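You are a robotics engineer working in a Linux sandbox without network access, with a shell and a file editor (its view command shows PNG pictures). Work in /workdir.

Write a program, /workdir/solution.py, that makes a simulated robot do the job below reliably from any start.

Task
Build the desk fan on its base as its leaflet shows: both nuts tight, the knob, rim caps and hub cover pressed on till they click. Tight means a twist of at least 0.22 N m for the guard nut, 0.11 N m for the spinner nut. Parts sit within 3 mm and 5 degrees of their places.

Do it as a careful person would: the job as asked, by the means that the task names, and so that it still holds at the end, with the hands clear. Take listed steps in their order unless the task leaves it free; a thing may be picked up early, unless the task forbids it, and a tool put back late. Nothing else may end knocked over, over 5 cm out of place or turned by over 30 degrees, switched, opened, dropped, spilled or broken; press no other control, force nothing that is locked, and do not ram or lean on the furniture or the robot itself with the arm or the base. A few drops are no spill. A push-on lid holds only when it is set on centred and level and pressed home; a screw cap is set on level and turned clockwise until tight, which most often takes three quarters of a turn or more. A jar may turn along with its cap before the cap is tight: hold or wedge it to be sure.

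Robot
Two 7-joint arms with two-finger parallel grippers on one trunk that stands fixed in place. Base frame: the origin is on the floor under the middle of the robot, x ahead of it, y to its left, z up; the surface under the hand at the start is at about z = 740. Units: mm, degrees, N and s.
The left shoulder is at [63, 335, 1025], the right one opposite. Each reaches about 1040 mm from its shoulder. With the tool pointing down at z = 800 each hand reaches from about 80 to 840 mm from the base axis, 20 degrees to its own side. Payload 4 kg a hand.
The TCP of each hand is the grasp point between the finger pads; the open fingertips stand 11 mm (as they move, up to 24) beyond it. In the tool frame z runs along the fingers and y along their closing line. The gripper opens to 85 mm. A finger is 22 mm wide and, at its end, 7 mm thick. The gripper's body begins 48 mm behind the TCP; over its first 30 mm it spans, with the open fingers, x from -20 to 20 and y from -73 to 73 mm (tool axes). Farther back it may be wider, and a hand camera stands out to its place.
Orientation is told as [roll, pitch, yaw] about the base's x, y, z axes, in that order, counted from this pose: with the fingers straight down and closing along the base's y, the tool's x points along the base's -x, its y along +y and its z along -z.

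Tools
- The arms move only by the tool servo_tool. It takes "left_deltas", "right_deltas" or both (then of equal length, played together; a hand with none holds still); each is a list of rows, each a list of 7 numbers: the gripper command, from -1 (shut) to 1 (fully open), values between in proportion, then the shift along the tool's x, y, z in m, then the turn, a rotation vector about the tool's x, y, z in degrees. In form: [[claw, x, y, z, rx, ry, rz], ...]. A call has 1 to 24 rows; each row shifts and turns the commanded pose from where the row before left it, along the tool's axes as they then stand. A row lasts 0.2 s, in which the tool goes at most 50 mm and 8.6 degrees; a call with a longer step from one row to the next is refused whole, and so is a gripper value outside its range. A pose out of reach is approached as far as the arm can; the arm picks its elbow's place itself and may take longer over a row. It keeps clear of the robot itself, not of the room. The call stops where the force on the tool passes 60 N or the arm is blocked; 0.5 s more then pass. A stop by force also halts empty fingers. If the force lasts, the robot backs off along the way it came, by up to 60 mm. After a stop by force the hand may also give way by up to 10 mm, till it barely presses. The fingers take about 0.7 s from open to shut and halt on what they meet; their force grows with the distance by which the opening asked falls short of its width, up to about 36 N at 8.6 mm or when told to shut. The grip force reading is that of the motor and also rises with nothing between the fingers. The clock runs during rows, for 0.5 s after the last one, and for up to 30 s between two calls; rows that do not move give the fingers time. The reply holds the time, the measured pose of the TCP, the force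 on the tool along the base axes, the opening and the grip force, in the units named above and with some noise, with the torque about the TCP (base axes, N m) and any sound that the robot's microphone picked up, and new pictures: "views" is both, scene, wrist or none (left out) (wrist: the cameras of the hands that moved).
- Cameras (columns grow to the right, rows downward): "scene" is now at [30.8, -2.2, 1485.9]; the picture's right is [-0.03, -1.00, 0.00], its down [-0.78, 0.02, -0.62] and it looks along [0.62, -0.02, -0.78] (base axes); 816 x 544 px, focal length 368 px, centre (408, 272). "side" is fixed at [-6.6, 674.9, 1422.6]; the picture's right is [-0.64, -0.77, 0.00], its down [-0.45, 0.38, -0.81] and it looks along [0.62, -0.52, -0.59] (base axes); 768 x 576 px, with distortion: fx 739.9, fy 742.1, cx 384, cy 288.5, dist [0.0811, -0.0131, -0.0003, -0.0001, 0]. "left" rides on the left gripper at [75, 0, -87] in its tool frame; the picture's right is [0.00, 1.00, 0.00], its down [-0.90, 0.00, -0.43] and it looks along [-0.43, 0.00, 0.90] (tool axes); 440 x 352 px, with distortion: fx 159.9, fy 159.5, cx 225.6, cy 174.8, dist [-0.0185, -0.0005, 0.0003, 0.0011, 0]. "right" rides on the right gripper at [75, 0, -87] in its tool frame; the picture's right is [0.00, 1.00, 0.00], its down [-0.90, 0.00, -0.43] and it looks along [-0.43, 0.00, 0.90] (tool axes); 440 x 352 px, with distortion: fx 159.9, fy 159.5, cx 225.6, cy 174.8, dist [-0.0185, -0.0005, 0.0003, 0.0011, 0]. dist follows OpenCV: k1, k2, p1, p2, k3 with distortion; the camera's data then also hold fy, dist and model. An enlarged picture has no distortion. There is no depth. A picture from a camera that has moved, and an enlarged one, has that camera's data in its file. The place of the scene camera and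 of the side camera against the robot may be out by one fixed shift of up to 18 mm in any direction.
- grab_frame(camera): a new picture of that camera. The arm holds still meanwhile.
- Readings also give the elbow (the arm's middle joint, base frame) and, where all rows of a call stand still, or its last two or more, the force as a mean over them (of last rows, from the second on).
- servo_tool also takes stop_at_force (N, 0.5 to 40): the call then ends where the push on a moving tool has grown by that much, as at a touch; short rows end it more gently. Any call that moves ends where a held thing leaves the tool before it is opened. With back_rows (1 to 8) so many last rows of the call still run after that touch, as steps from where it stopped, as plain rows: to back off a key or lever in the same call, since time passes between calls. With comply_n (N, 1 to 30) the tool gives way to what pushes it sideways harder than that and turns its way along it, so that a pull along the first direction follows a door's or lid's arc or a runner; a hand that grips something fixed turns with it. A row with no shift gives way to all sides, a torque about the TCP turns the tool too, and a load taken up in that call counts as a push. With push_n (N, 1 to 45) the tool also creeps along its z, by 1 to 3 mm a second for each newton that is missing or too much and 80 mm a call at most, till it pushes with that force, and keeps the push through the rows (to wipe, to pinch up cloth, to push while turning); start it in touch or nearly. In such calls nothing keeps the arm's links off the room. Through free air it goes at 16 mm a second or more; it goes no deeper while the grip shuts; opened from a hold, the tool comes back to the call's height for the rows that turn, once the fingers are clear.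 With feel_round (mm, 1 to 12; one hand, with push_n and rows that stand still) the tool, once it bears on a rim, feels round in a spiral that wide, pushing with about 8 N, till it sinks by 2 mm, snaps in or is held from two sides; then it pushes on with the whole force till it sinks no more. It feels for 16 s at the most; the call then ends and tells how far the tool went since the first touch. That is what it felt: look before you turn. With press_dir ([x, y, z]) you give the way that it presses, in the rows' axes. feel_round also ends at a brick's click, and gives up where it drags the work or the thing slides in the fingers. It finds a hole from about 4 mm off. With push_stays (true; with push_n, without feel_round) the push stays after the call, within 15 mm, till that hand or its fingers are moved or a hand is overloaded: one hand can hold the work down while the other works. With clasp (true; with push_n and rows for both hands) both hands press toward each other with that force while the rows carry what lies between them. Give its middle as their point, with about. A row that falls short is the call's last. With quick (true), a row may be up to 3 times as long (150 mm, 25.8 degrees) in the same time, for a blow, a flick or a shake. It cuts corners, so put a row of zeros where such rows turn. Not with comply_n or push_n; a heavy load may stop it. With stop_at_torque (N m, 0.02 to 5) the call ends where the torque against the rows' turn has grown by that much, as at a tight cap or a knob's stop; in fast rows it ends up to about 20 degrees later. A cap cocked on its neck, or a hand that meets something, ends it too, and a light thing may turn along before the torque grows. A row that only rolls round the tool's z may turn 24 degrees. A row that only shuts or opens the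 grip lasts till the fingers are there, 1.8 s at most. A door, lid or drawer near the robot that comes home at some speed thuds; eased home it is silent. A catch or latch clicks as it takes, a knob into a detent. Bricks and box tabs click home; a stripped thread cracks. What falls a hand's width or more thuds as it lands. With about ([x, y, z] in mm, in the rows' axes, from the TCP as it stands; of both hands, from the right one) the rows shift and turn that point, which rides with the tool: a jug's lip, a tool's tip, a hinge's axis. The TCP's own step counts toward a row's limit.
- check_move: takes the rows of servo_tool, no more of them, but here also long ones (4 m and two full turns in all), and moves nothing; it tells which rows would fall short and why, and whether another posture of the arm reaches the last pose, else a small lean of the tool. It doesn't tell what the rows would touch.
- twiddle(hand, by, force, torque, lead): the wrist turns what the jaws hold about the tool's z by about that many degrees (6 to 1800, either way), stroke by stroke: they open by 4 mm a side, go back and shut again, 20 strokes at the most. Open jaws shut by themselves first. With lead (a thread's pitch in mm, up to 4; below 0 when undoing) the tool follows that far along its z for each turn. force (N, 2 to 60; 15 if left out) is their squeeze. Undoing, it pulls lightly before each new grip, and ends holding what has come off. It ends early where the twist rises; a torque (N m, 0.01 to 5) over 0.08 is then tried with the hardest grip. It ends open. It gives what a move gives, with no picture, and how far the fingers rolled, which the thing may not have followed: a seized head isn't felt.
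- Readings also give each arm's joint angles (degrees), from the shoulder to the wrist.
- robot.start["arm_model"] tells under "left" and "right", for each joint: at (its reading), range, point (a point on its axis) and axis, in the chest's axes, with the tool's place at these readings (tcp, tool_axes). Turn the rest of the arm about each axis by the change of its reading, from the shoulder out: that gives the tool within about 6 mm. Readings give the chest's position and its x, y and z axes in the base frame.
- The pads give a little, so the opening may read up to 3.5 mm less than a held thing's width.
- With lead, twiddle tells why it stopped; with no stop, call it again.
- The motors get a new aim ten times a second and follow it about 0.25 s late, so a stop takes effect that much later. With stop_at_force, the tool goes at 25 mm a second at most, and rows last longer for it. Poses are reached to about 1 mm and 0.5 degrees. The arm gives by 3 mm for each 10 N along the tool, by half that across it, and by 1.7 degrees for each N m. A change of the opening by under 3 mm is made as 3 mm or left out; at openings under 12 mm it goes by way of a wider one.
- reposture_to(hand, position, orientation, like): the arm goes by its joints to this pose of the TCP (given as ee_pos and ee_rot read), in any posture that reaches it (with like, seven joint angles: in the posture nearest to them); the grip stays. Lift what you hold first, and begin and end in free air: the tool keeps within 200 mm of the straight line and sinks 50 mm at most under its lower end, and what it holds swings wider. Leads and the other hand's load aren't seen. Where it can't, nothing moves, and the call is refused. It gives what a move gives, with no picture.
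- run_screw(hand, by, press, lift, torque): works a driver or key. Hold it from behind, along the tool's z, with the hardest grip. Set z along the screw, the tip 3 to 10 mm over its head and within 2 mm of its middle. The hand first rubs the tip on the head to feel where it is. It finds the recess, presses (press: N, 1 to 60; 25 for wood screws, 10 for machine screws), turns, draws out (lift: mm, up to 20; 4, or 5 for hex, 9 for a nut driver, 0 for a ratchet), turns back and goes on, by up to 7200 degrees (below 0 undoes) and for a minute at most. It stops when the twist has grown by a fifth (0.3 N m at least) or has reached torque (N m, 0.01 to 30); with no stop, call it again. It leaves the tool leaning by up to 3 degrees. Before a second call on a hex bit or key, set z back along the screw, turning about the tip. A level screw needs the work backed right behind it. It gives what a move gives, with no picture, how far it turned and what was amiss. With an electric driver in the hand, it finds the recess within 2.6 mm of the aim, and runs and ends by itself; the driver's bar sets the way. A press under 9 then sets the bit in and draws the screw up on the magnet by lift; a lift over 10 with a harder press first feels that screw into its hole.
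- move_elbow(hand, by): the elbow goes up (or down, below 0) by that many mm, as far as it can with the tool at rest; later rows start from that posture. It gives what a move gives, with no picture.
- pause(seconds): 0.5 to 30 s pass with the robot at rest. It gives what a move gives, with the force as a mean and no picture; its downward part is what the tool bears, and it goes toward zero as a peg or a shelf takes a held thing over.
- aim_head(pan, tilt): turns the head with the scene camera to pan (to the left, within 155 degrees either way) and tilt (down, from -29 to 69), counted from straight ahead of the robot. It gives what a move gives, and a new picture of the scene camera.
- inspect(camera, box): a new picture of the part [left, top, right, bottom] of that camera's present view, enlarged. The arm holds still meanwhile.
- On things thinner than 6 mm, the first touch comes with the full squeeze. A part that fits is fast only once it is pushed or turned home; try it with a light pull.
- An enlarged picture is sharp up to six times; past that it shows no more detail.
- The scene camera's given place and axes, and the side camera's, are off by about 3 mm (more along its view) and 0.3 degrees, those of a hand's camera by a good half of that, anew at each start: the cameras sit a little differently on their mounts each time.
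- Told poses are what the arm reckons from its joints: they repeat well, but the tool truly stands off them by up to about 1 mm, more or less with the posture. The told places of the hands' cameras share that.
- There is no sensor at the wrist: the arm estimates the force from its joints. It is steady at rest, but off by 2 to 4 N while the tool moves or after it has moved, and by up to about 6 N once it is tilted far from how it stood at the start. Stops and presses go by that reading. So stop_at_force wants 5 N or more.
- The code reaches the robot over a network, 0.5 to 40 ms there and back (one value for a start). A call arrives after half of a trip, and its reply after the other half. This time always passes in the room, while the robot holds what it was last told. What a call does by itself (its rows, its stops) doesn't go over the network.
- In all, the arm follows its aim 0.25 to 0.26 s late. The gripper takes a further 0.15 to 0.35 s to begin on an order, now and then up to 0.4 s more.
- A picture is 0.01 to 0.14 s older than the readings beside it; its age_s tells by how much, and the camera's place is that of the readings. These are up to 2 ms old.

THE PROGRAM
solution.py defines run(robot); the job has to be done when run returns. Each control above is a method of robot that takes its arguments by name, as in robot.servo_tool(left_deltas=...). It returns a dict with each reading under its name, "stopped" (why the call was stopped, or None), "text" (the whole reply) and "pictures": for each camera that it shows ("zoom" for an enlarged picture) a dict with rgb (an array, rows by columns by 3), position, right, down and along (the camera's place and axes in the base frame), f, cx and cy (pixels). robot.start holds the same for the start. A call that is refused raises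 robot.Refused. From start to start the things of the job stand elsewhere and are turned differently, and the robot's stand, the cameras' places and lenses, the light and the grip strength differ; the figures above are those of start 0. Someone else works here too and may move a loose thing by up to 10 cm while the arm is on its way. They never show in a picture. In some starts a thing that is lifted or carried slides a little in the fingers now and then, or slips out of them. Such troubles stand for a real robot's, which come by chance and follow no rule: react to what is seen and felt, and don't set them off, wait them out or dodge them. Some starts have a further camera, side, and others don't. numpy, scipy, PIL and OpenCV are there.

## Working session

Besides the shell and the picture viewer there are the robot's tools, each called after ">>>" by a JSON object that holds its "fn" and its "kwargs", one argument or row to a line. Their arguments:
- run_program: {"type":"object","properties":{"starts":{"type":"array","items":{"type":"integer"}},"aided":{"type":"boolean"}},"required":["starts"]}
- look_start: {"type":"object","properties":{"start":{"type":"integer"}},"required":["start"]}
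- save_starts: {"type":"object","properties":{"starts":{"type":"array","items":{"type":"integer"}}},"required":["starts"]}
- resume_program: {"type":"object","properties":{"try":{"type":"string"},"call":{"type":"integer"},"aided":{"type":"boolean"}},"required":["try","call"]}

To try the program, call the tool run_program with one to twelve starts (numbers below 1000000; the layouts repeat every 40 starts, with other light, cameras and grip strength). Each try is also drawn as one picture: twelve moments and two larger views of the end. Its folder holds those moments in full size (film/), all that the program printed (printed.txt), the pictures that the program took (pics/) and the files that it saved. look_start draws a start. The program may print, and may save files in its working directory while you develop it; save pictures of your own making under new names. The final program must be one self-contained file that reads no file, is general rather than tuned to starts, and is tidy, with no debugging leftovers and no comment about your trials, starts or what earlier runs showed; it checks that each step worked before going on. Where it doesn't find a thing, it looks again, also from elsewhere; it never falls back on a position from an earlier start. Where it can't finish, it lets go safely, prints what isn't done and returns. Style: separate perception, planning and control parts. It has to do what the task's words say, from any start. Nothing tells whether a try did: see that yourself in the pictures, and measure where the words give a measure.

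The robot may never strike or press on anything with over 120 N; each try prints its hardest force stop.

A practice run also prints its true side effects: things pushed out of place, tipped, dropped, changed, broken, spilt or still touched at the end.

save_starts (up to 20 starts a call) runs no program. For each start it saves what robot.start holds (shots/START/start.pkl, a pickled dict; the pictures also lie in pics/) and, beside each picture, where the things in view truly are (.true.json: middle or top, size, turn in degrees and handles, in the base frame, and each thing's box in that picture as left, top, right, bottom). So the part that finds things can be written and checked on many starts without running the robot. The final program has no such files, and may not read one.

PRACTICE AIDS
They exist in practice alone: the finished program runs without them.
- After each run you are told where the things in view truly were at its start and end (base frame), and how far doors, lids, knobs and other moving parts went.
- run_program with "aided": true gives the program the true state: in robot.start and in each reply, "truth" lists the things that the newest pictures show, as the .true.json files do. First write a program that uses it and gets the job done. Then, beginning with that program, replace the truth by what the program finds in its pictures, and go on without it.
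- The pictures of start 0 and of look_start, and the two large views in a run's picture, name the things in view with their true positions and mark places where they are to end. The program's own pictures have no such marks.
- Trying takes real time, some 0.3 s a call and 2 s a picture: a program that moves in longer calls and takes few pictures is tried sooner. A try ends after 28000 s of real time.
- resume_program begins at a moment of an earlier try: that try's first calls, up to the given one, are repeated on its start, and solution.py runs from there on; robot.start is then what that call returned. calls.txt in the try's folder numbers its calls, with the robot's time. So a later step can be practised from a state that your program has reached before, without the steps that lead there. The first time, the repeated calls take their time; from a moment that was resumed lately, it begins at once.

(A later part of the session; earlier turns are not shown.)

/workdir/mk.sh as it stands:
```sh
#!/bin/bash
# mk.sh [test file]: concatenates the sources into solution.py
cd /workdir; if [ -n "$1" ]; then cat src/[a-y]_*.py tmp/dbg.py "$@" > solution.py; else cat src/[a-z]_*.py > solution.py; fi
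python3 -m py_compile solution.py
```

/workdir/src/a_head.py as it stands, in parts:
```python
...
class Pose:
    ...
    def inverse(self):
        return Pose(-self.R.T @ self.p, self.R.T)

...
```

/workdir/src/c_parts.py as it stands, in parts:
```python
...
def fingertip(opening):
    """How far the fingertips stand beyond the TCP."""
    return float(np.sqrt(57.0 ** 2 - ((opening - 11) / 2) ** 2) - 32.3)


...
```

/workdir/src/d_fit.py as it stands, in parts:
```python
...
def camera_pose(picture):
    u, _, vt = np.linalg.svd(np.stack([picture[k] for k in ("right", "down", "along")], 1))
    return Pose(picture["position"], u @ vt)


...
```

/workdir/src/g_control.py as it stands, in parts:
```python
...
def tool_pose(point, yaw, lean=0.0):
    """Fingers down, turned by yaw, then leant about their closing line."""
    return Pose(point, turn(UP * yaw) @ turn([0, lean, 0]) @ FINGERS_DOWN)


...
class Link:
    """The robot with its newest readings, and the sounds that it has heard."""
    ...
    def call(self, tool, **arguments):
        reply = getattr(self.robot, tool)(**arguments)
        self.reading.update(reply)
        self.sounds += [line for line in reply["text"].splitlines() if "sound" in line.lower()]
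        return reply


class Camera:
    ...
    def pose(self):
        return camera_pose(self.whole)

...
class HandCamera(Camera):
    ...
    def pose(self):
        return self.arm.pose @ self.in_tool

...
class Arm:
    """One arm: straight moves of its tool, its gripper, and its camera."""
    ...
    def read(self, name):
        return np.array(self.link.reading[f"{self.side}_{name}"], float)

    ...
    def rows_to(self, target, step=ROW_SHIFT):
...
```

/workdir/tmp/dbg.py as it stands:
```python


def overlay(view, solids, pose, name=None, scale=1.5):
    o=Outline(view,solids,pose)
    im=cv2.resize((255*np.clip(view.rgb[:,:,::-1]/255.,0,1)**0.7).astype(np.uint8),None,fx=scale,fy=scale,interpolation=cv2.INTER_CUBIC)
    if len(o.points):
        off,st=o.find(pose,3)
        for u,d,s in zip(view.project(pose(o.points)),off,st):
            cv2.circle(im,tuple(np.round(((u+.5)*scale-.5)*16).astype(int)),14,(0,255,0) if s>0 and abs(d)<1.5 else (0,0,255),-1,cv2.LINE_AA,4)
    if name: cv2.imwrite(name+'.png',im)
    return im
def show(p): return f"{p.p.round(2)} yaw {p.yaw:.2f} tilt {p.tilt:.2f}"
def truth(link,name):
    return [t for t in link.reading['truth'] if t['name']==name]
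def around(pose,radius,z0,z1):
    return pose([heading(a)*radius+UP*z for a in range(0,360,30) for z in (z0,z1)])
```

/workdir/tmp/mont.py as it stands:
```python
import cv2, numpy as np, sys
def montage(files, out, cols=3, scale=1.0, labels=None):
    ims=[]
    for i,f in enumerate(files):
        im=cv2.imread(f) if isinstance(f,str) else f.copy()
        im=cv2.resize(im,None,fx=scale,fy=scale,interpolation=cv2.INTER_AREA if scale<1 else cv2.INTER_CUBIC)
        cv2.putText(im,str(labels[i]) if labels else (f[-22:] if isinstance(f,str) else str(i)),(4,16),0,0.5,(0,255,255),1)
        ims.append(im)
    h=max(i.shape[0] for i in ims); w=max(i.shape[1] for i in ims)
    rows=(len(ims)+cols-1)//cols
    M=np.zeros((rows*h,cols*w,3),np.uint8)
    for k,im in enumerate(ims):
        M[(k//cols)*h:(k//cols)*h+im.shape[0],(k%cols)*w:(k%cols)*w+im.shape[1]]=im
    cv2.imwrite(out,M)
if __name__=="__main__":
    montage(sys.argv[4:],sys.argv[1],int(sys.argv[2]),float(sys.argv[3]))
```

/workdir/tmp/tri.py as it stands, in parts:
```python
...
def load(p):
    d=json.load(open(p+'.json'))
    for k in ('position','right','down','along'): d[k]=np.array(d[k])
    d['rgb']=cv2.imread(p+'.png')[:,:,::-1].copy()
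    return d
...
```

View /workdir/tmp/m.png

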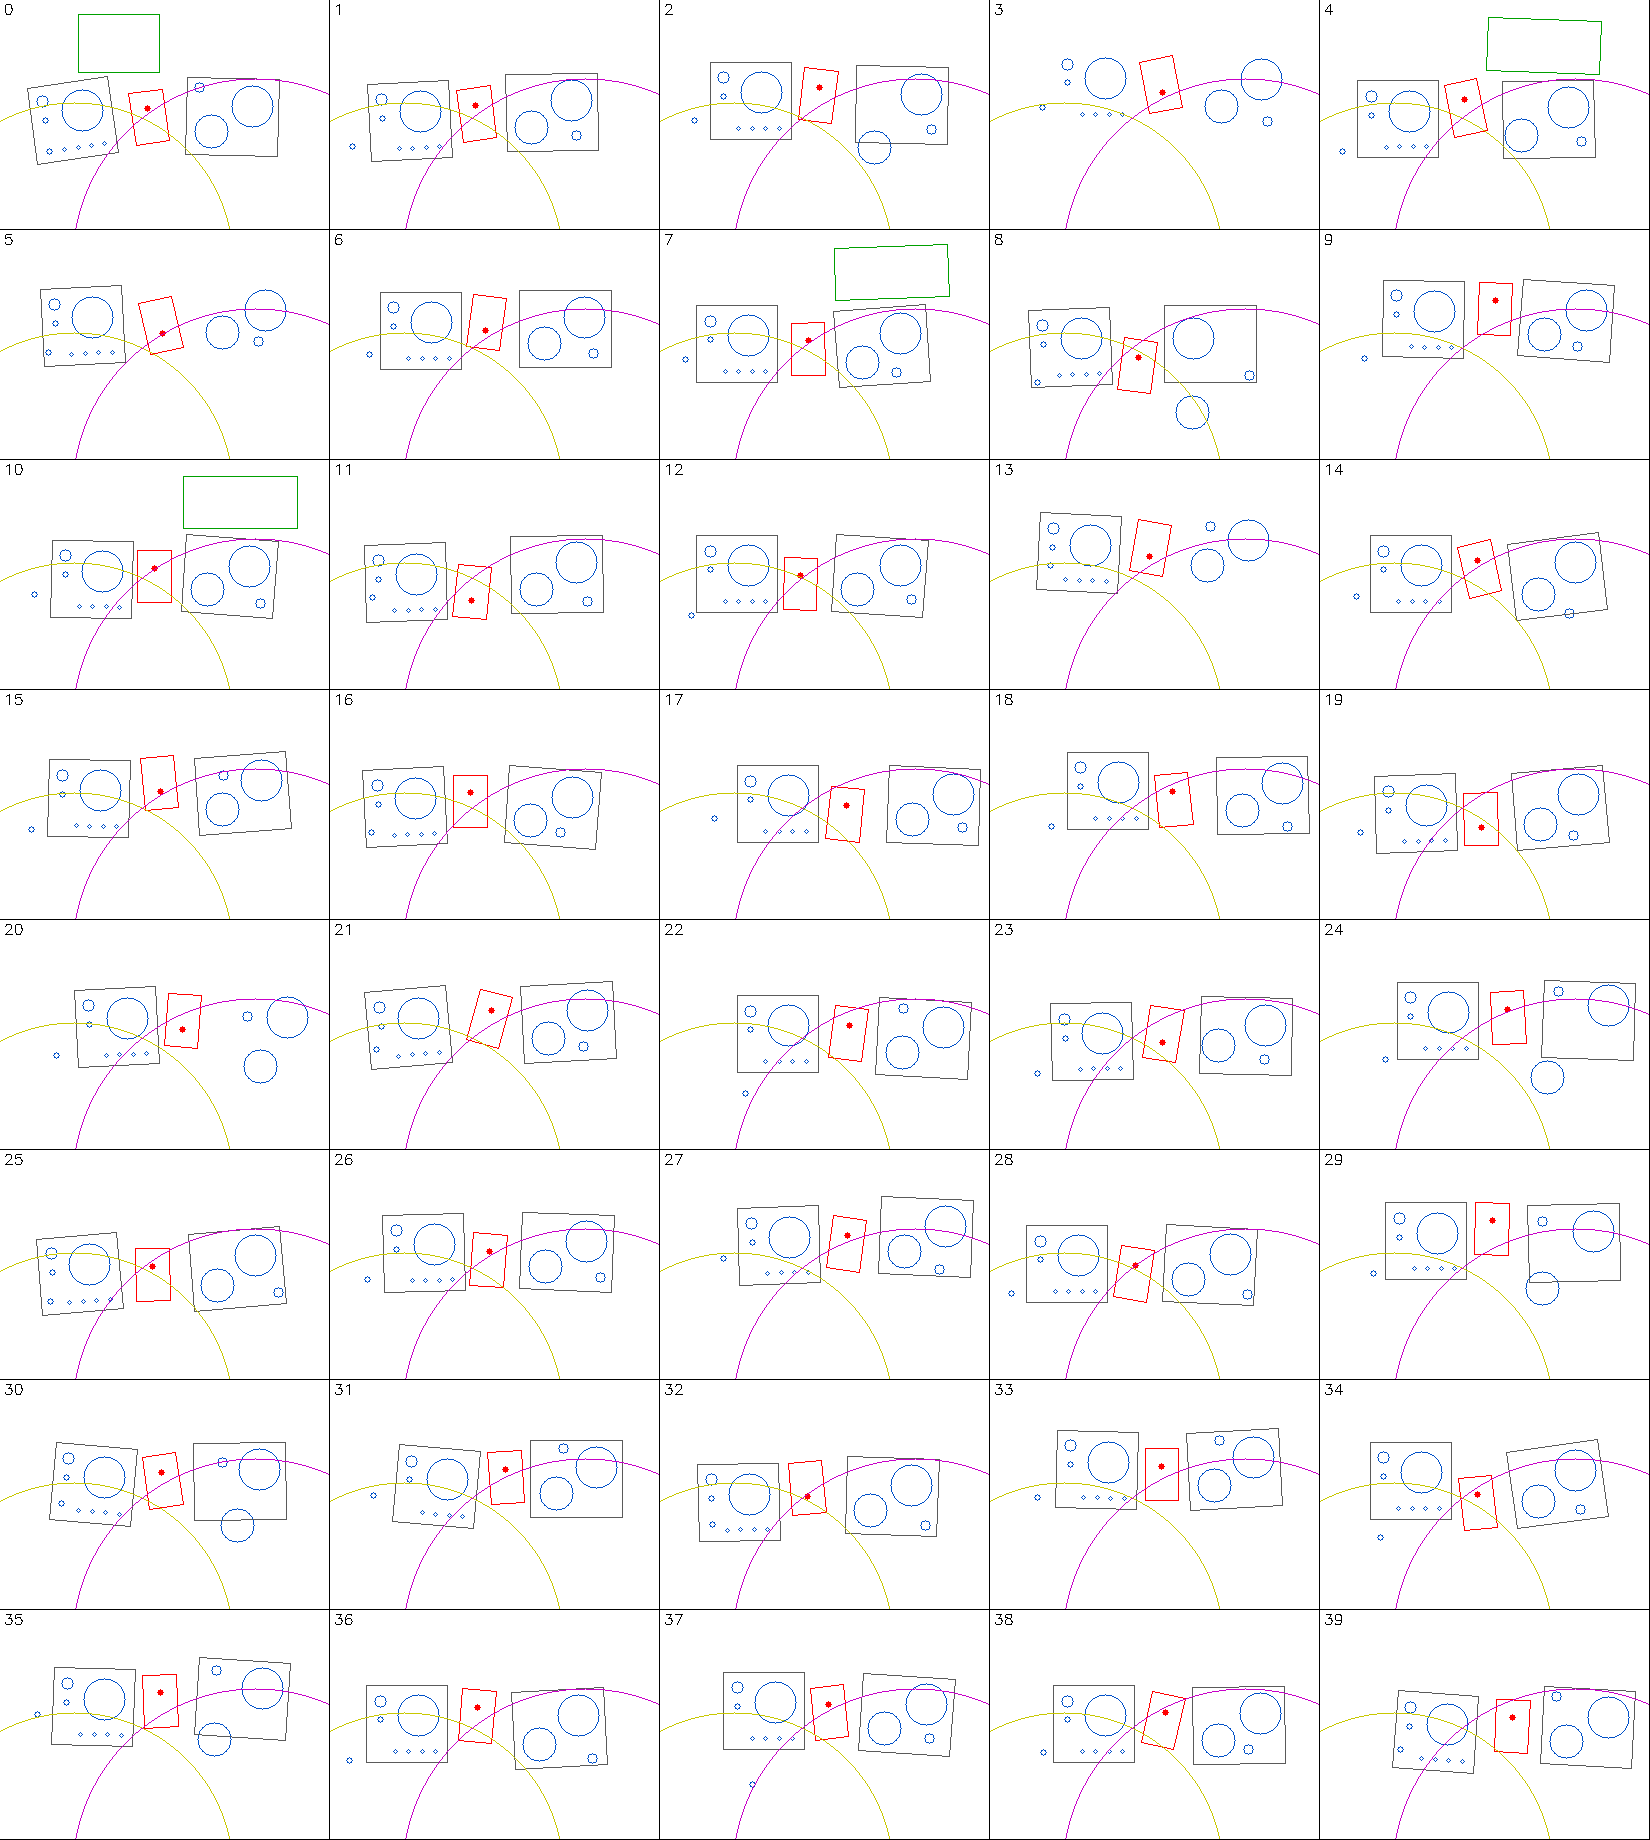

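```bash
cd /workdir
cat > tmp/e17.py <<'EOF'
def run(robot):
    import pickle
    link=Link(robot); L=Arm(link,'left'); R=Arm(link,'right')
    out={'start':{k:v for k,v in robot.start.items() if k not in('pictures',)}}
    def snap(name,cam,box):
        r=link.call('inspect',camera=cam,box=box); out[name]=dict(pic=r['pictures']['zoom'],reading={k:v for k,v in link.reading.items() if k!='pictures'})
    def fingers(a,name):
        w=a.opening/2+12; tip=fingertip(a.opening)
        local=a.camera.in_tool.inverse()([[x,y,z] for x in(-14,14) for y in(-w,w) for z in(tip+4,tip-36)])
        c=a.camera.whole; px=local[:,:2]/local[:,2:]*c['f']+[c['cx'],c['cy']]
        size=np.array([440,352]); span=size*np.clip((np.ptp(px,axis=0)/size).max(),1/6,1); low=np.clip((px.min(0)+px.max(0)-span)/2,0,size-span)
        snap(name,a.side,[int(round(v)) for v in(*low,*(low+span))])
    for a in (L,R): fingers(a,'f85_'+a.side)
    for row in ([1,0.04,0,0,0,0,22],[1,0,0,0.04,0,0,22]):
        try: print(row,robot.check_move(left_deltas=[row])['text'][:200])
        except robot.Refused as e: print('refused',e)
    rows={}
    for a,s in((L,1),(R,-1)):
        a.claw=40/42.5-1
        rows[a.side]=a.rows_to(tool_pose([330,s*480,1050],s*60))
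    n=max(map(len,rows.values()))+1
    for i in range(0,n,24):
        link.call('servo_tool',**{k+'_deltas':[[float(x) for x in r] for r in (v+[[L.claw,0,0,0,0,0,0]]*n)[i:min(n,i+24)]] for k,v in rows.items()})
    print(link.reading['head pan, tilt'],link.reading['left_joint angles'],link.reading['right_joint angles'],L.pose.p,R.pose.p)
    for a in (L,R): fingers(a,'f40_'+a.side)
    r=link.call('aim_head',pan=0,tilt=53); c=r['pictures']['scene']; out['scene']=dict(pic=c)
    local=camera_pose(c).inverse()([[x,y,z] for x in(250,880) for y in(-620,620) for z in (740,)]); px=local[:,:2]/local[:,2:]*c['f']+[c['cx'],c['cy']]
    size=np.array([816,544]); span=size*np.clip((np.ptp(px,axis=0)/size).max(),1/6,1); low=np.clip((px.min(0)+px.max(0)-span)/2,0,size-span)
    snap('over','scene',[int(round(v)) for v in(*low,*(low+span))])
    try:
        r=link.call('servo_tool',left_deltas=[[L.claw,0.02,0,0,0,0,-22]]); print('roll+shift ok')
    except robot.Refused as e: print('refused',e)
    pickle.dump(out,open('data.pkl','wb'))
EOF
./mk.sh tmp/x.py tmp/e17.py
```

```text
(no output)
```

>>> {"fn": "run_program", "kwargs": {
  "starts": [0,1,2,3,4,5,6,7,8,9,10,11],
  "aided": true
}}

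```text
start 0: the program ran to its end; ended at 10 s after 11 calls; force stops 0; side effects: none; picture: runs/019_start0/film.png
truly, at the start (base frame, mm): desk fan base middle [599.0, 59.0, 818.0], turned -82.0 degrees; pegged fan guard middle [623.0, 307.0, 770.0], turned -82.0 degrees; fan propeller middle [545.0, -171.0, 757.0], turned -91.0 degrees; domed fan guard middle [640.0, -323.0, 767.0], turned -91.0 degrees; guard nut middle [657.0, 453.0, 750.0], turned -82.0 degrees; spinner nut middle [587.0, 443.0, 751.0], turned -82.0 degrees; rim cap middle [480.0, 371.0, 751.0], turned -82.0 degrees; rim cap middle [487.0, 322.0, 751.0], turned -82.0 degrees; rim cap middle [495.0, 273.0, 751.0], turned -82.0 degrees; rim cap middle [502.0, 223.0, 751.0], turned -82.0 degrees; hub cover middle [711.0, -127.0, 752.0], turned -105.0 degrees; fan speed knob middle [474.0, 429.0, 752.0], turned 113.0 degrees; fan nuts tray middle [587.0, 342.0, 745.0], turned -82.0 degrees; fan blade tray middle [599.0, -250.0, 745.0], turned -91.0 degrees; teal t-shirt middle [864.0, 193.0, 788.0], its own corners (two of the hem, then the upper outer ends) [[770.0, 184.0, 749.0], [874.0, 212.0, 746.0], [783.0, 64.0, 756.0], [795.0, 252.0, 745.0]], the middle of its top edge [974.0, 160.0, 749.0], 12% lying open; laundry tub middle [872.0, 170.0, 782.0], turned -90.0 degrees
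truly, at the end (base frame, mm): desk fan base middle [599.0, 59.0, 818.0], turned -82.0 degrees; pegged fan guard middle [623.0, 307.0, 770.0], turned -82.0 degrees; fan propeller middle [545.0, -171.0, 757.0], turned -91.0 degrees; domed fan guard middle [640.0, -323.0, 767.0], turned -91.0 degrees; guard nut middle [657.0, 453.0, 750.0], turned -82.0 degrees; spinner nut middle [587.0, 443.0, 751.0], turned -82.0 degrees; rim cap middle [480.0, 371.0, 751.0], turned -82.0 degrees; rim cap middle [487.0, 322.0, 751.0], turned -82.0 degrees; rim cap middle [495.0, 273.0, 751.0], turned -82.0 degrees; rim cap middle [502.0, 223.0, 751.0], turned -82.0 degrees; hub cover middle [711.0, -127.0, 752.0], turned -105.0 degrees; fan speed knob middle [474.0, 429.0, 752.0], turned 113.0 degrees; stock card middle [90.0, -567.0, 851.0], turned -176.0 degrees; fan nuts tray middle [587.0, 342.0, 745.0], turned -82.0 degrees
[1, 0.04, 0, 0, 0, 0, 22] every row is in reach
[1, 0, 0, 0.04, 0, 0, 22] every row is in reach
[-1.5, 51.5] [-13.3, 0.1, 16.3, 105.5, -0.1, 74.2, 149.7] [-21.7, 0.7, 7.7, 105.0, 0.1, 74.3, 149.2] [ 329.2  480.2 1051.3] [ 329.8 -480.3 1051. ]
refused row 1 steps farther than a row can; nothing moved

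start 1: the program ran to its end; ended at 10 s after 11 calls; force stops 0; side effects: none; picture: runs/019_start1/film.png
truly, at the start (base frame, mm): desk fan base middle [611.0, 68.0, 818.0], turned -83.0 degrees; pegged fan guard middle [619.0, 277.0, 770.0], turned -87.0 degrees; fan propeller middle [561.0, -136.0, 757.0], turned -89.0 degrees; domed fan guard middle [662.0, -283.0, 767.0], turned -89.0 degrees; guard nut middle [665.0, 420.0, 750.0], turned -87.0 degrees; spinner nut middle [596.0, 416.0, 751.0], turned -87.0 degrees; rim cap middle [482.0, 354.0, 751.0], turned -87.0 degrees; rim cap middle [485.0, 304.0, 751.0], turned -87.0 degrees; rim cap middle [488.0, 254.0, 751.0], turned -87.0 degrees; rim cap middle [490.0, 204.0, 751.0], turned -87.0 degrees; hub cover middle [533.0, -302.0, 752.0], turned 40.0 degrees; fan speed knob middle [492.0, 528.0, 748.0], turned -92.0 degrees; fan nuts tray middle [586.0, 315.0, 745.0], turned -87.0 degrees; fan blade tray middle [617.0, -212.0, 745.0], turned -89.0 degrees
truly, at the end (base frame, mm): desk fan base middle [611.0, 68.0, 818.0], turned -83.0 degrees; pegged fan guard middle [619.0, 277.0, 770.0], turned -87.0 degrees; fan propeller middle [561.0, -136.0, 757.0], turned -89.0 degrees; domed fan guard middle [662.0, -283.0, 767.0], turned -89.0 degrees; guard nut middle [665.0, 420.0, 750.0], turned -87.0 degrees; spinner nut middle [596.0, 416.0, 751.0], turned -87.0 degrees; rim cap middle [482.0, 354.0, 751.0], turned -87.0 degrees; rim cap middle [485.0, 304.0, 751.0], turned -87.0 degrees; rim cap middle [488.0, 254.0, 751.0], turned -87.0 degrees; rim cap middle [490.0, 204.0, 751.0], turned -87.0 degrees; hub cover middle [533.0, -302.0, 752.0], turned 40.0 degrees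; fan speed knob middle [492.0, 528.0, 748.0], turned -92.0 degrees; stock card middle [90.0, -567.0, 851.0], turned -176.0 degrees; fan nuts tray middle [586.0, 315.0, 745.0], turned -87.0 degrees
[1, 0.04, 0, 0, 0, 0, 22] every row is in reach
[1, 0, 0, 0.04, 0, 0, 22] every row is in reach
[5.0, 50.0] [-7.8, 0.2, 22.1, 105.4, -0.3, 74.5, 149.7] [-34.2, 1.1, -5.2, 104.8, 0.3, 74.2, 149.0] [ 329.4  479.8 1052.1] [ 330.3 -479.5 1049.6]
refused row 1 steps farther than a row can; nothing moved

start 2: the program ran to its end; ended at 4 s after 10 calls; force stops 0; side effects: none; picture: runs/019_start2/film.png
truly, at the start (base frame, mm): desk fan base middle [679.0, 25.0, 818.0], turned -97.0 degrees; pegged fan guard middle [691.0, 235.0, 770.0], turned -90.0 degrees; fan propeller middle [486.0, -182.0, 757.0], turned 36.0 degrees; domed fan guard middle [685.0, -359.0, 767.0], turned -91.0 degrees; guard nut middle [746.0, 375.0, 750.0], turned -90.0 degrees; spinner nut middle [676.0, 375.0, 751.0], turned -90.0 degrees; rim cap middle [559.0, 320.0, 751.0], turned -90.0 degrees; rim cap middle [559.0, 270.0, 751.0], turned -90.0 degrees; rim cap middle [559.0, 220.0, 751.0], turned -90.0 degrees; rim cap middle [559.0, 170.0, 751.0], turned -90.0 degrees; hub cover middle [554.0, -393.0, 752.0], turned -39.0 degrees; fan speed knob middle [586.0, 485.0, 748.0], turned 10.0 degrees; fan nuts tray middle [661.0, 275.0, 745.0], turned -90.0 degrees; fan blade tray middle [644.0, -286.0, 745.0], turned -91.0 degrees
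truly, at the end (base frame, mm): desk fan base middle [679.0, 25.0, 818.0], turned -97.0 degrees; pegged fan guard middle [691.0, 235.0, 770.0], turned -90.0 degrees; fan propeller middle [486.0, -182.0, 757.0], turned 36.0 degrees; domed fan guard middle [685.0, -359.0, 767.0], turned -91.0 degrees; guard nut middle [746.0, 375.0, 750.0], turned -90.0 degrees; spinner nut middle [676.0, 375.0, 751.0], turned -90.0 degrees; rim cap middle [559.0, 320.0, 751.0], turned -90.0 degrees; rim cap middle [559.0, 270.0, 751.0], turned -90.0 degrees; rim cap middle [559.0, 220.0, 751.0], turned -90.0 degrees; rim cap middle [559.0, 170.0, 751.0], turned -90.0 degrees; hub cover middle [554.0, -393.0, 752.0], turned -39.0 degrees; fan speed knob middle [586.0, 485.0, 748.0], turned 10.0 degrees; stock card middle [140.0, -617.0, 851.0], turned -176.0 degrees
[1, 0.04, 0, 0, 0, 0, 22] every row is in reach
[1, 0, 0, 0.04, 0, 0, 22] every row is in reach
[-0.1, 50.9] [-68.1, 2.2, -40.0, 104.2, 1.6, 73.9, 147.8] [-30.9, 0.9, -1.1, 105.1, -0.3, 74.0, 149.7] [ 329.7  479.5 1050.2] [ 329.3 -480.3 1049.8]
refused row 1 steps farther than a row can; nothing moved

start 3: the program ran to its end; ended at 4 s after 10 calls; force stops 0; side effects: none; picture: runs/019_start3/film.png
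truly, at the start (base frame, mm): desk fan base middle [720.0, -22.0, 818.0], turned 101.0 degrees; pegged fan guard middle [741.0, 185.0, 770.0], turned -90.0 degrees; fan propeller middle [640.0, -247.0, 757.0], turned -89.0 degrees; domed fan guard middle [739.0, -395.0, 767.0], turned -89.0 degrees; guard nut middle [796.0, 325.0, 750.0], turned -90.0 degrees; spinner nut middle [726.0, 325.0, 751.0], turned -90.0 degrees; rim cap middle [609.0, 270.0, 751.0], turned -90.0 degrees; rim cap middle [609.0, 220.0, 751.0], turned -90.0 degrees; rim cap middle [609.0, 170.0, 751.0], turned -90.0 degrees; rim cap middle [609.0, 120.0, 751.0], turned -90.0 degrees; hub cover middle [583.0, -416.0, 752.0], turned 76.0 degrees; fan speed knob middle [637.0, 416.0, 748.0], turned -131.0 degrees
truly, at the end (base frame, mm): desk fan base middle [720.0, -22.0, 818.0], turned 101.0 degrees; pegged fan guard middle [741.0, 185.0, 770.0], turned -90.0 degrees; fan propeller middle [640.0, -247.0, 757.0], turned -89.0 degrees; domed fan guard middle [739.0, -395.0, 767.0], turned -89.0 degrees; guard nut middle [796.0, 325.0, 750.0], turned -90.0 degrees; spinner nut middle [726.0, 325.0, 751.0], turned -90.0 degrees; rim cap middle [609.0, 270.0, 751.0], turned -90.0 degrees; rim cap middle [609.0, 220.0, 751.0], turned -90.0 degrees; rim cap middle [609.0, 170.0, 751.0], turned -90.0 degrees; rim cap middle [609.0, 120.0, 751.0], turned -90.0 degrees; hub cover middle [583.0, -416.0, 752.0], turned 76.0 degrees; fan speed knob middle [637.0, 416.0, 748.0], turned -131.0 degrees; stock card middle [190.0, -667.0, 851.0], turned -176.0 degrees
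[1, 0.04, 0, 0, 0, 0, 22] every row is in reach
[1, 0, 0, 0.04, 0, 0, 22] every row is in reach
[-3.3, 45.7] [-36.5, 0.9, -7.3, 105.1, 0.1, 73.8, 149.5] [-47.3, 1.5, -18.5, 104.5, 0.7, 74.2, 148.7] [ 329.7  479.9 1049.7] [ 329.  -480.3 1049.7]
refused row 1 steps farther than a row can; nothing moved

start 4: the program ran to its end; ended at 4 s after 10 calls; force stops 0; side effects: none; picture: runs/019_start4/film.png
truly, at the start (base frame, mm): desk fan base middle [633.0, 71.0, 818.0], turned -78.0 degrees; pegged fan guard middle [621.0, 281.0, 770.0], turned -90.0 degrees; fan propeller middle [533.0, -135.0, 757.0], turned -78.0 degrees; domed fan guard middle [635.0, -308.0, 767.0], turned -89.0 degrees; guard nut middle [675.0, 421.0, 750.0], turned -90.0 degrees; spinner nut middle [605.0, 421.0, 751.0], turned -90.0 degrees; rim cap middle [488.0, 365.0, 751.0], turned -90.0 degrees; rim cap middle [489.0, 315.0, 751.0], turned -90.0 degrees; rim cap middle [489.0, 265.0, 751.0], turned -90.0 degrees; rim cap middle [489.0, 215.0, 751.0], turned -90.0 degrees; hub cover middle [509.0, -356.0, 752.0], turned 177.0 degrees; fan speed knob middle [474.0, 527.0, 748.0], turned 132.0 degrees; fan blade tray middle [591.0, -236.0, 745.0], turned -89.0 degrees; fan nuts tray middle [591.0, 321.0, 745.0], turned -90.0 degrees; desk fan leaflet middle [863.0, -219.0, 873.0], turned -92.0 degrees
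truly, at the end (base frame, mm): desk fan base middle [633.0, 71.0, 818.0], turned -78.0 degrees; pegged fan guard middle [621.0, 281.0, 770.0], turned -90.0 degrees; fan propeller middle [533.0, -135.0, 757.0], turned -78.0 degrees; domed fan guard middle [635.0, -308.0, 767.0], turned -89.0 degrees; guard nut middle [675.0, 421.0, 750.0], turned -90.0 degrees; spinner nut middle [605.0, 421.0, 751.0], turned -90.0 degrees; rim cap middle [488.0, 365.0, 751.0], turned -90.0 degrees; rim cap middle [489.0, 315.0, 751.0], turned -90.0 degrees; rim cap middle [489.0, 265.0, 751.0], turned -90.0 degrees; rim cap middle [489.0, 215.0, 751.0], turned -90.0 degrees; hub cover middle [509.0, -356.0, 752.0], turned 177.0 degrees; fan speed knob middle [474.0, 527.0, 748.0], turned 132.0 degrees; stock card middle [90.0, -567.0, 851.0], turned -176.0 degrees; fan nuts tray middle [591.0, 321.0, 745.0], turned -90.0 degrees
[1, 0.04, 0, 0, 0, 0, 22] every row is in reach
[1, 0, 0, 0.04, 0, 0, 22] every row is in reach
[4.3, 50.0] [-55.4, 1.7, -26.6, 104.4, 0.7, 73.9, 148.7] [-48.0, 1.6, -19.0, 104.3, 0.4, 74.3, 149.0] [ 330.   479.8 1050.1] [ 329.6 -480.2 1050.2]
refused row 1 steps farther than a row can; nothing moved

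start 5: the program ran to its end; ended at 4 s after 10 calls; force stops 0; side effects: none; picture: runs/019_start5/film.png
truly, at the start (base frame, mm): desk fan base middle [679.0, 15.0, 818.0], turned 103.0 degrees; pegged fan guard middle [709.0, 267.0, 770.0], turned -87.0 degrees; fan propeller middle [654.0, -214.0, 757.0], turned -97.0 degrees; domed fan guard middle [734.0, -374.0, 767.0], turned -97.0 degrees; guard nut middle [757.0, 409.0, 750.0], turned -87.0 degrees; spinner nut middle [687.0, 406.0, 751.0], turned -87.0 degrees; rim cap middle [573.0, 345.0, 751.0], turned -87.0 degrees; rim cap middle [576.0, 295.0, 751.0], turned -87.0 degrees; rim cap middle [578.0, 245.0, 751.0], turned -87.0 degrees; rim cap middle [581.0, 195.0, 751.0], turned -87.0 degrees; hub cover middle [621.0, -348.0, 752.0], turned 175.0 degrees; fan speed knob middle [581.0, 431.0, 752.0], turned 43.0 degrees; fan nuts tray middle [677.0, 305.0, 745.0], turned -87.0 degrees
truly, at the end (base frame, mm): desk fan base middle [679.0, 15.0, 818.0], turned 103.0 degrees; pegged fan guard middle [709.0, 267.0, 770.0], turned -87.0 degrees; fan propeller middle [654.0, -214.0, 757.0], turned -97.0 degrees; domed fan guard middle [734.0, -374.0, 767.0], turned -97.0 degrees; guard nut middle [757.0, 409.0, 750.0], turned -87.0 degrees; spinner nut middle [687.0, 406.0, 751.0], turned -87.0 degrees; rim cap middle [573.0, 345.0, 751.0], turned -87.0 degrees; rim cap middle [576.0, 295.0, 751.0], turned -87.0 degrees; rim cap middle [578.0, 245.0, 751.0], turned -87.0 degrees; rim cap middle [581.0, 195.0, 751.0], turned -87.0 degrees; hub cover middle [621.0, -348.0, 752.0], turned 175.0 degrees; fan speed knob middle [581.0, 431.0, 752.0], turned 43.0 degrees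; stock card middle [190.0, -617.0, 851.0], turned -176.0 degrees
[1, 0.04, 0, 0, 0, 0, 22] every row is in reach
[1, 0, 0, 0.04, 0, 0, 22] every row is in reach
[1.0, 46.7] [-33.0, 1.1, -3.6, 104.7, -0.1, 74.3, 149.5] [-44.3, 1.1, -15.0, 104.8, 0.3, 73.8, 149.3] [ 330.1  479.9 1050.1] [ 329.4 -480.8 1050. ]
refused row 1 steps farther than a row can; nothing moved

start 6: the program ran to its end; ended at 4 s after 10 calls; force stops 0; side effects: none; picture: runs/019_start6/film.png
truly, at the start (base frame, mm): desk fan base middle [691.0, 31.0, 818.0], turned 82.0 degrees; pegged fan guard middle [691.0, 235.0, 770.0], turned -90.0 degrees; fan propeller middle [612.0, -182.0, 757.0], turned -90.0 degrees; domed fan guard middle [709.0, -332.0, 767.0], turned -90.0 degrees; guard nut middle [746.0, 375.0, 750.0], turned -90.0 degrees; spinner nut middle [676.0, 375.0, 751.0], turned -90.0 degrees; rim cap middle [559.0, 320.0, 751.0], turned -90.0 degrees; rim cap middle [559.0, 270.0, 751.0], turned -90.0 degrees; rim cap middle [559.0, 220.0, 751.0], turned -90.0 degrees; rim cap middle [559.0, 170.0, 751.0], turned -90.0 degrees; hub cover middle [576.0, -366.0, 752.0], turned -118.0 degrees; fan speed knob middle [572.0, 466.0, 748.0], turned -60.0 degrees; fan nuts tray middle [661.0, 275.0, 745.0], turned -90.0 degrees; fan blade tray middle [666.0, -260.0, 745.0], turned -90.0 degrees
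truly, at the end (base frame, mm): desk fan base middle [691.0, 31.0, 818.0], turned 82.0 degrees; pegged fan guard middle [691.0, 235.0, 770.0], turned -90.0 degrees; fan propeller middle [612.0, -182.0, 757.0], turned -90.0 degrees; domed fan guard middle [709.0, -332.0, 767.0], turned -90.0 degrees; guard nut middle [746.0, 375.0, 750.0], turned -90.0 degrees; spinner nut middle [676.0, 375.0, 751.0], turned -90.0 degrees; rim cap middle [559.0, 320.0, 751.0], turned -90.0 degrees; rim cap middle [559.0, 270.0, 751.0], turned -90.0 degrees; rim cap middle [559.0, 220.0, 751.0], turned -90.0 degrees; rim cap middle [559.0, 170.0, 751.0], turned -90.0 degrees; hub cover middle [576.0, -366.0, 752.0], turned -118.0 degrees; fan speed knob middle [572.0, 466.0, 748.0], turned -60.0 degrees; stock card middle [140.0, -617.0, 851.0], turned -176.0 degrees
[1, 0.04, 0, 0, 0, 0, 22] every row is in reach
[1, 0, 0, 0.04, 0, 0, 22] every row is in reach
[1.7, 47.1] [-32.0, 0.9, -2.4, 105.0, -0.2, 74.1, 149.8] [-48.7, 1.3, -19.8, 104.7, 0.6, 74.0, 148.6] [ 330.   480.4 1050. ] [ 328.9 -479.8 1049.8]
refused row 1 steps farther than a row can; nothing moved

start 7: the program ran to its end; ended at 4 s after 10 calls; force stops 0; side effects: none; picture: runs/019_start7/film.png
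truly, at the start (base frame, mm): desk fan base middle [592.0, 62.0, 818.0], turned -89.0 degrees; pegged fan guard middle [641.0, 285.0, 770.0], turned -90.0 degrees; fan propeller middle [542.0, -139.0, 757.0], turned -86.0 degrees; domed fan guard middle [651.0, -281.0, 767.0], turned -86.0 degrees; guard nut middle [696.0, 425.0, 750.0], turned -90.0 degrees; spinner nut middle [626.0, 425.0, 751.0], turned -90.0 degrees; rim cap middle [509.0, 370.0, 751.0], turned -90.0 degrees; rim cap middle [509.0, 320.0, 751.0], turned -90.0 degrees; rim cap middle [509.0, 270.0, 751.0], turned -90.0 degrees; rim cap middle [509.0, 220.0, 751.0], turned -90.0 degrees; hub cover middle [505.0, -264.0, 752.0], turned 127.0 degrees; fan speed knob middle [552.0, 515.0, 748.0], turned 99.0 degrees; fan blade tray middle [603.0, -212.0, 745.0], turned -86.0 degrees; desk fan leaflet middle [876.0, -247.0, 873.0], turned -88.0 degrees; fan nuts tray middle [611.0, 325.0, 745.0], turned -90.0 degrees
truly, at the end (base frame, mm): desk fan base middle [592.0, 62.0, 818.0], turned -89.0 degrees; pegged fan guard middle [641.0, 285.0, 770.0], turned -90.0 degrees; fan propeller middle [542.0, -139.0, 757.0], turned -86.0 degrees; domed fan guard middle [651.0, -281.0, 767.0], turned -86.0 degrees; guard nut middle [696.0, 425.0, 750.0], turned -90.0 degrees; spinner nut middle [626.0, 425.0, 751.0], turned -90.0 degrees; rim cap middle [509.0, 370.0, 751.0], turned -90.0 degrees; rim cap middle [509.0, 320.0, 751.0], turned -90.0 degrees; rim cap middle [509.0, 270.0, 751.0], turned -90.0 degrees; rim cap middle [509.0, 220.0, 751.0], turned -90.0 degrees; hub cover middle [505.0, -264.0, 752.0], turned 127.0 degrees; fan speed knob middle [552.0, 515.0, 748.0], turned 99.0 degrees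; stock card middle [90.0, -567.0, 851.0], turned -176.0 degrees; fan nuts tray middle [611.0, 325.0, 745.0], turned -90.0 degrees
[1, 0.04, 0, 0, 0, 0, 22] every row is in reach
[1, 0, 0, 0.04, 0, 0, 22] every row is in reach
[5.7, 50.9] [-19.5, 0.6, 10.1, 105.4, -0.2, 74.0, 149.7] [-43.2, 1.3, -13.9, 104.7, 0.1, 74.1, 149.2] [ 329.9  479.7 1049.2] [ 329.3 -480.5 1049.6]
refused row 1 steps farther than a row can; nothing moved

start 8: the program ran to its end; ended at 4 s after 10 calls; force stops 0; side effects: none; picture: runs/019_start8/film.png
truly, at the start (base frame, mm): desk fan base middle [531.0, 65.0, 818.0], turned -98.0 degrees; pegged fan guard middle [630.0, 274.0, 770.0], turned -88.0 degrees; fan propeller middle [357.0, -138.0, 753.0], turned -150.0 degrees; domed fan guard middle [630.0, -141.0, 767.0], turned -174.0 degrees; guard nut middle [679.0, 416.0, 750.0], turned -88.0 degrees; spinner nut middle [609.0, 413.0, 751.0], turned -88.0 degrees; rim cap middle [495.0, 354.0, 751.0], turned -88.0 degrees; rim cap middle [497.0, 304.0, 751.0], turned -88.0 degrees; rim cap middle [499.0, 254.0, 751.0], turned -88.0 degrees; rim cap middle [501.0, 204.0, 751.0], turned -88.0 degrees; hub cover middle [493.0, -350.0, 752.0], turned 165.0 degrees; fan speed knob middle [468.0, 437.0, 752.0], turned 53.0 degrees; fan nuts tray middle [598.0, 313.0, 745.0], turned -88.0 degrees; fan blade tray middle [611.0, -205.0, 745.0], turned -90.0 degrees
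truly, at the end (base frame, mm): desk fan base middle [531.0, 65.0, 818.0], turned -98.0 degrees; pegged fan guard middle [630.0, 274.0, 770.0], turned -88.0 degrees; fan propeller middle [357.0, -138.0, 753.0], turned -150.0 degrees; domed fan guard middle [630.0, -141.0, 767.0], turned -174.0 degrees; guard nut middle [679.0, 416.0, 750.0], turned -88.0 degrees; spinner nut middle [609.0, 413.0, 751.0], turned -88.0 degrees; rim cap middle [495.0, 354.0, 751.0], turned -88.0 degrees; rim cap middle [497.0, 304.0, 751.0], turned -88.0 degrees; rim cap middle [499.0, 254.0, 751.0], turned -88.0 degrees; rim cap middle [501.0, 204.0, 751.0], turned -88.0 degrees; hub cover middle [493.0, -350.0, 752.0], turned 165.0 degrees; fan speed knob middle [468.0, 437.0, 752.0], turned 53.0 degrees; stock card middle [90.0, -567.0, 851.0], turned -176.0 degrees; fan nuts tray middle [598.0, 313.0, 745.0], turned -88.0 degrees
[1, 0.04, 0, 0, 0, 0, 22] every row is in reach
[1, 0, 0, 0.04, 0, 0, 22] every row is in reach
[9.8, 58.4] [77.6, -32.1, 72.4, 106.7, 30.7, 84.8, 108.9] [-23.1, 0.6, 6.2, 105.3, 0.0, 74.1, 149.3] [ 329.9  479.5 1050.4] [ 329.5 -479.8 1050.1]
refused row 1 steps farther than a row can; nothing moved

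start 9: the program ran to its end; ended at 4 s after 10 calls; force stops 0; side effects: none; picture: runs/019_start9/film.png
truly, at the start (base frame, mm): desk fan base middle [741.0, -37.0, 818.0], turned -92.0 degrees; pegged fan guard middle [732.0, 187.0, 770.0], turned -91.0 degrees; fan propeller middle [647.0, -220.0, 757.0], turned -94.0 degrees; domed fan guard middle [735.0, -375.0, 767.0], turned -94.0 degrees; guard nut middle [789.0, 326.0, 750.0], turned -91.0 degrees; spinner nut middle [719.0, 327.0, 751.0], turned -91.0 degrees; rim cap middle [601.0, 274.0, 751.0], turned -91.0 degrees; rim cap middle [600.0, 224.0, 751.0], turned -91.0 degrees; rim cap middle [600.0, 174.0, 751.0], turned -91.0 degrees; rim cap middle [599.0, 124.0, 751.0], turned -91.0 degrees; hub cover middle [601.0, -343.0, 752.0], turned -120.0 degrees; fan speed knob middle [557.0, 446.0, 748.0], turned 80.0 degrees; fan blade tray middle [697.0, -301.0, 745.0], turned -94.0 degrees; fan nuts tray middle [703.0, 228.0, 745.0], turned -91.0 degrees
truly, at the end (base frame, mm): desk fan base middle [741.0, -37.0, 818.0], turned -92.0 degrees; pegged fan guard middle [732.0, 187.0, 770.0], turned -91.0 degrees; fan propeller middle [647.0, -220.0, 757.0], turned -94.0 degrees; domed fan guard middle [735.0, -375.0, 767.0], turned -94.0 degrees; guard nut middle [789.0, 326.0, 750.0], turned -91.0 degrees; spinner nut middle [719.0, 327.0, 751.0], turned -91.0 degrees; rim cap middle [601.0, 274.0, 751.0], turned -91.0 degrees; rim cap middle [600.0, 224.0, 751.0], turned -91.0 degrees; rim cap middle [600.0, 174.0, 751.0], turned -91.0 degrees; rim cap middle [599.0, 124.0, 751.0], turned -91.0 degrees; hub cover middle [601.0, -343.0, 752.0], turned -120.0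 degrees; fan speed knob middle [557.0, 446.0, 748.0], turned 80.0 degrees; stock card middle [190.0, -667.0, 851.0], turned -176.0 degrees
[1, 0.04, 0, 0, 0, 0, 22] every row is in reach
[1, 0, 0, 0.04, 0, 0, 22] every row is in reach
[5.3, 37.1] [-32.7, 0.9, -3.2, 104.9, -0.2, 74.1, 149.5] [-61.4, 2.2, -33.0, 104.0, 1.1, 74.4, 148.1] [ 329.8  480.1 1050. ] [ 329.7 -479.6 1050.5]
refused row 1 steps farther than a row can; nothing moved

start 10: the program ran to its end; ended at 4 s after 10 calls; force stops 0; side effects: none; picture: runs/019_start10/film.png
truly, at the start (base frame, mm): desk fan base middle [602.0, 39.0, 818.0], turned -90.0 degrees; pegged fan guard middle [621.0, 230.0, 770.0], turned -91.0 degrees; fan propeller middle [553.0, -158.0, 757.0], turned -94.0 degrees; domed fan guard middle [639.0, -314.0, 767.0], turned -94.0 degrees; guard nut middle [678.0, 369.0, 750.0], turned -91.0 degrees; spinner nut middle [608.0, 370.0, 751.0], turned -91.0 degrees; rim cap middle [490.0, 317.0, 751.0], turned -91.0 degrees; rim cap middle [489.0, 267.0, 751.0], turned -91.0 degrees; rim cap middle [489.0, 217.0, 751.0], turned -91.0 degrees; rim cap middle [488.0, 167.0, 751.0], turned -91.0 degrees; hub cover middle [501.0, -353.0, 752.0], turned -35.0 degrees; fan speed knob middle [535.0, 484.0, 748.0], turned 25.0 degrees; fan blade tray middle [602.0, -239.0, 745.0], turned -94.0 degrees; fan nuts tray middle [591.0, 270.0, 745.0], turned -91.0 degrees; desk fan leaflet middle [875.0, -280.0, 873.0], turned -90.0 degrees
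truly, at the end (base frame, mm): desk fan base middle [602.0, 39.0, 818.0], turned -90.0 degrees; pegged fan guard middle [621.0, 230.0, 770.0], turned -91.0 degrees; fan propeller middle [553.0, -158.0, 757.0], turned -94.0 degrees; domed fan guard middle [639.0, -314.0, 767.0], turned -94.0 degrees; guard nut middle [678.0, 369.0, 750.0], turned -91.0 degrees; spinner nut middle [608.0, 370.0, 751.0], turned -91.0 degrees; rim cap middle [490.0, 317.0, 751.0], turned -91.0 degrees; rim cap middle [489.0, 267.0, 751.0], turned -91.0 degrees; rim cap middle [489.0, 217.0, 751.0], turned -91.0 degrees; rim cap middle [488.0, 167.0, 751.0], turned -91.0 degrees; hub cover middle [501.0, -353.0, 752.0], turned -35.0 degrees; fan speed knob middle [535.0, 484.0, 748.0], turned 25.0 degrees; stock card middle [90.0, -617.0, 851.0], turned -176.0 degrees
[1, 0.04, 0, 0, 0, 0, 22] every row is in reach
[1, 0, 0, 0.04, 0, 0, 22] every row is in reach
[6.3, 52.1] [-89.4, 4.6, -63.7, 103.8, 4.5, 74.0, 144.7] [-47.9, 1.6, -19.1, 104.4, 0.6, 74.3, 148.4] [ 330.2  479.7 1050.3] [ 329.7 -479.7 1050. ]
refused row 1 steps farther than a row can; nothing moved

start 11: the program ran to its end; ended at 4 s after 10 calls; force stops 0; side effects: none; picture: runs/019_start11/film.png
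truly, at the start (base frame, mm): desk fan base middle [544.0, 84.0, 818.0], turned 84.0 degrees; pegged fan guard middle [610.0, 291.0, 770.0], turned -88.0 degrees; fan propeller middle [553.0, -154.0, 757.0], turned -89.0 degrees; domed fan guard middle [653.0, -301.0, 767.0], turned -89.0 degrees; guard nut middle [661.0, 433.0, 750.0], turned -88.0 degrees; spinner nut middle [591.0, 431.0, 751.0], turned -88.0 degrees; rim cap middle [476.0, 372.0, 751.0], turned -88.0 degrees; rim cap middle [477.0, 322.0, 751.0], turned -88.0 degrees; rim cap middle [479.0, 272.0, 751.0], turned -88.0 degrees; rim cap middle [480.0, 222.0, 751.0], turned -88.0 degrees; hub cover middle [510.0, -343.0, 752.0], turned -122.0 degrees; fan speed knob middle [524.0, 452.0, 752.0], turned 29.0 degrees; fan nuts tray middle [579.0, 330.0, 745.0], turned -88.0 degrees; fan blade tray middle [609.0, -230.0, 745.0], turned -89.0 degrees
truly, at the end (base frame, mm): desk fan base middle [544.0, 84.0, 818.0], turned 84.0 degrees; pegged fan guard middle [610.0, 291.0, 770.0], turned -88.0 degrees; fan propeller middle [553.0, -154.0, 757.0], turned -89.0 degrees; domed fan guard middle [653.0, -301.0, 767.0], turned -89.0 degrees; guard nut middle [661.0, 433.0, 750.0], turned -88.0 degrees; spinner nut middle [591.0, 431.0, 751.0], turned -88.0 degrees; rim cap middle [476.0, 372.0, 751.0], turned -88.0 degrees; rim cap middle [477.0, 322.0, 751.0], turned -88.0 degrees; rim cap middle [479.0, 272.0, 751.0], turned -88.0 degrees; rim cap middle [480.0, 222.0, 751.0], turned -88.0 degrees; hub cover middle [510.0, -343.0, 752.0], turned -122.0 degrees; fan speed knob middle [524.0, 452.0, 752.0], turned 29.0 degrees; stock card middle [90.0, -567.0, 851.0], turned -176.0 degrees;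 fan nuts tray middle [579.0, 330.0, 745.0], turned -88.0 degrees
[1, 0.04, 0, 0, 0, 0, 22] every row is in reach
[1, 0, 0, 0.04, 0, 0, 22] every row is in reach
[2.1, 52.6] [83.5, -40.9, 67.1, 106.6, 37.1, 91.3, 98.9] [-32.7, 1.1, -3.5, 104.8, 0.1, 74.3, 148.9] [ 330.   480.  1049.8] [ 329.9 -479.8 1049.8]
refused row 1 steps farther than a row can; nothing moved
```

```bash
cd /workdir; ls runs | tail -12
```

```text
019_start0
019_start1
019_start10
019_start11
019_start2
019_start3
019_start4
019_start5
019_start6
019_start7
019_start8
019_start9
```

```bash
cd /workdir
cat > tmp/ld.py <<'EOF'
import pickle,sys,numpy as np,cv2
sys.path.insert(0,'/workdir/tmp')
from mont import montage
def data(n): return pickle.load(open(f'/workdir/runs/019_start{n}/data.pkl','rb'))
def src():
    import glob
    g={}
    exec(''.join(open(f).read() for f in sorted(glob.glob('/workdir/src/[a-y]_*.py')))+open('/workdir/tmp/dbg.py').read(),g)
    return g
EOF
python3 - <<'EOF'
import sys; sys.path.insert(0,'tmp')
from ld import *
d=data(0); m=d['start']['arm_model']['left']; print({k:np.round(v,1).tolist() for k,v in m.items() if k in('range','at')})
for n in (0,2,8,10,11): d=data(n); print(n,d['start']['left_joint angles'],d['start']['left_elbow'],'->',d['over']['reading']['left_elbow'],d['over']['reading']['right_elbow'])
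ims=[data(n)[k]['pic']['rgb'][:,:,::-1] for n in (0,7) for k in('f85_left','f85_right','f40_left','f40_right')]
print(ims[0].shape)
montage(ims,'tmp/m.png',4,1.0)
montage([data(n)['over']['pic']['rgb'][:,:,::-1] for n in (2,7,8,9)],'tmp/m2.png',2,1.0)
EOF
```

```text
{'at': [29.7, 28.5, 48.2, 84.8, -21.4, 76.2, -159.8], 'range': [[-175.0, 175.0], [-126.0, 126.0], [-175.0, 175.0], [2.0, 145.0], [-175.0, 175.0], [-117.0, 117.0], [-175.0, 175.0]]}
0 [29.7, 28.5, 48.2, 84.8, -21.4, 76.2, -159.8] [242.1, 234.9, 1392.1] -> [62.0, 335.9, 1446.0] [63.2, -336.9, 1445.9]
2 [-18.0, 30.8, -56.3, 79.4, 25.4, 82.9, 142.5] [258.1, 402.9, 1389.0] -> [57.9, 343.9, 1444.9] [62.1, -337.9, 1446.2]
8 [118.9, -41.9, 80.8, 90.4, 41.5, 95.8, 143.9] [203.0, 567.0, 1342.0] -> [23.0, 545.9, 1384.0] [61.8, -336.9, 1446.0]
10 [-41.8, 26.4, -71.3, 87.5, 25.1, 84.1, 149.7] [189.0, 458.0, 1403.8] -> [50.8, 359.0, 1444.9] [62.1, -340.9, 1445.1]
11 [135.6, -44.5, 79.6, 87.6, 44.3, 98.9, 128.7] [275.0, 526.0, 1329.0] -> [38.1, 598.9, 1347.0] [63.0, -339.0, 1445.0]
(351, 440, 3)
```

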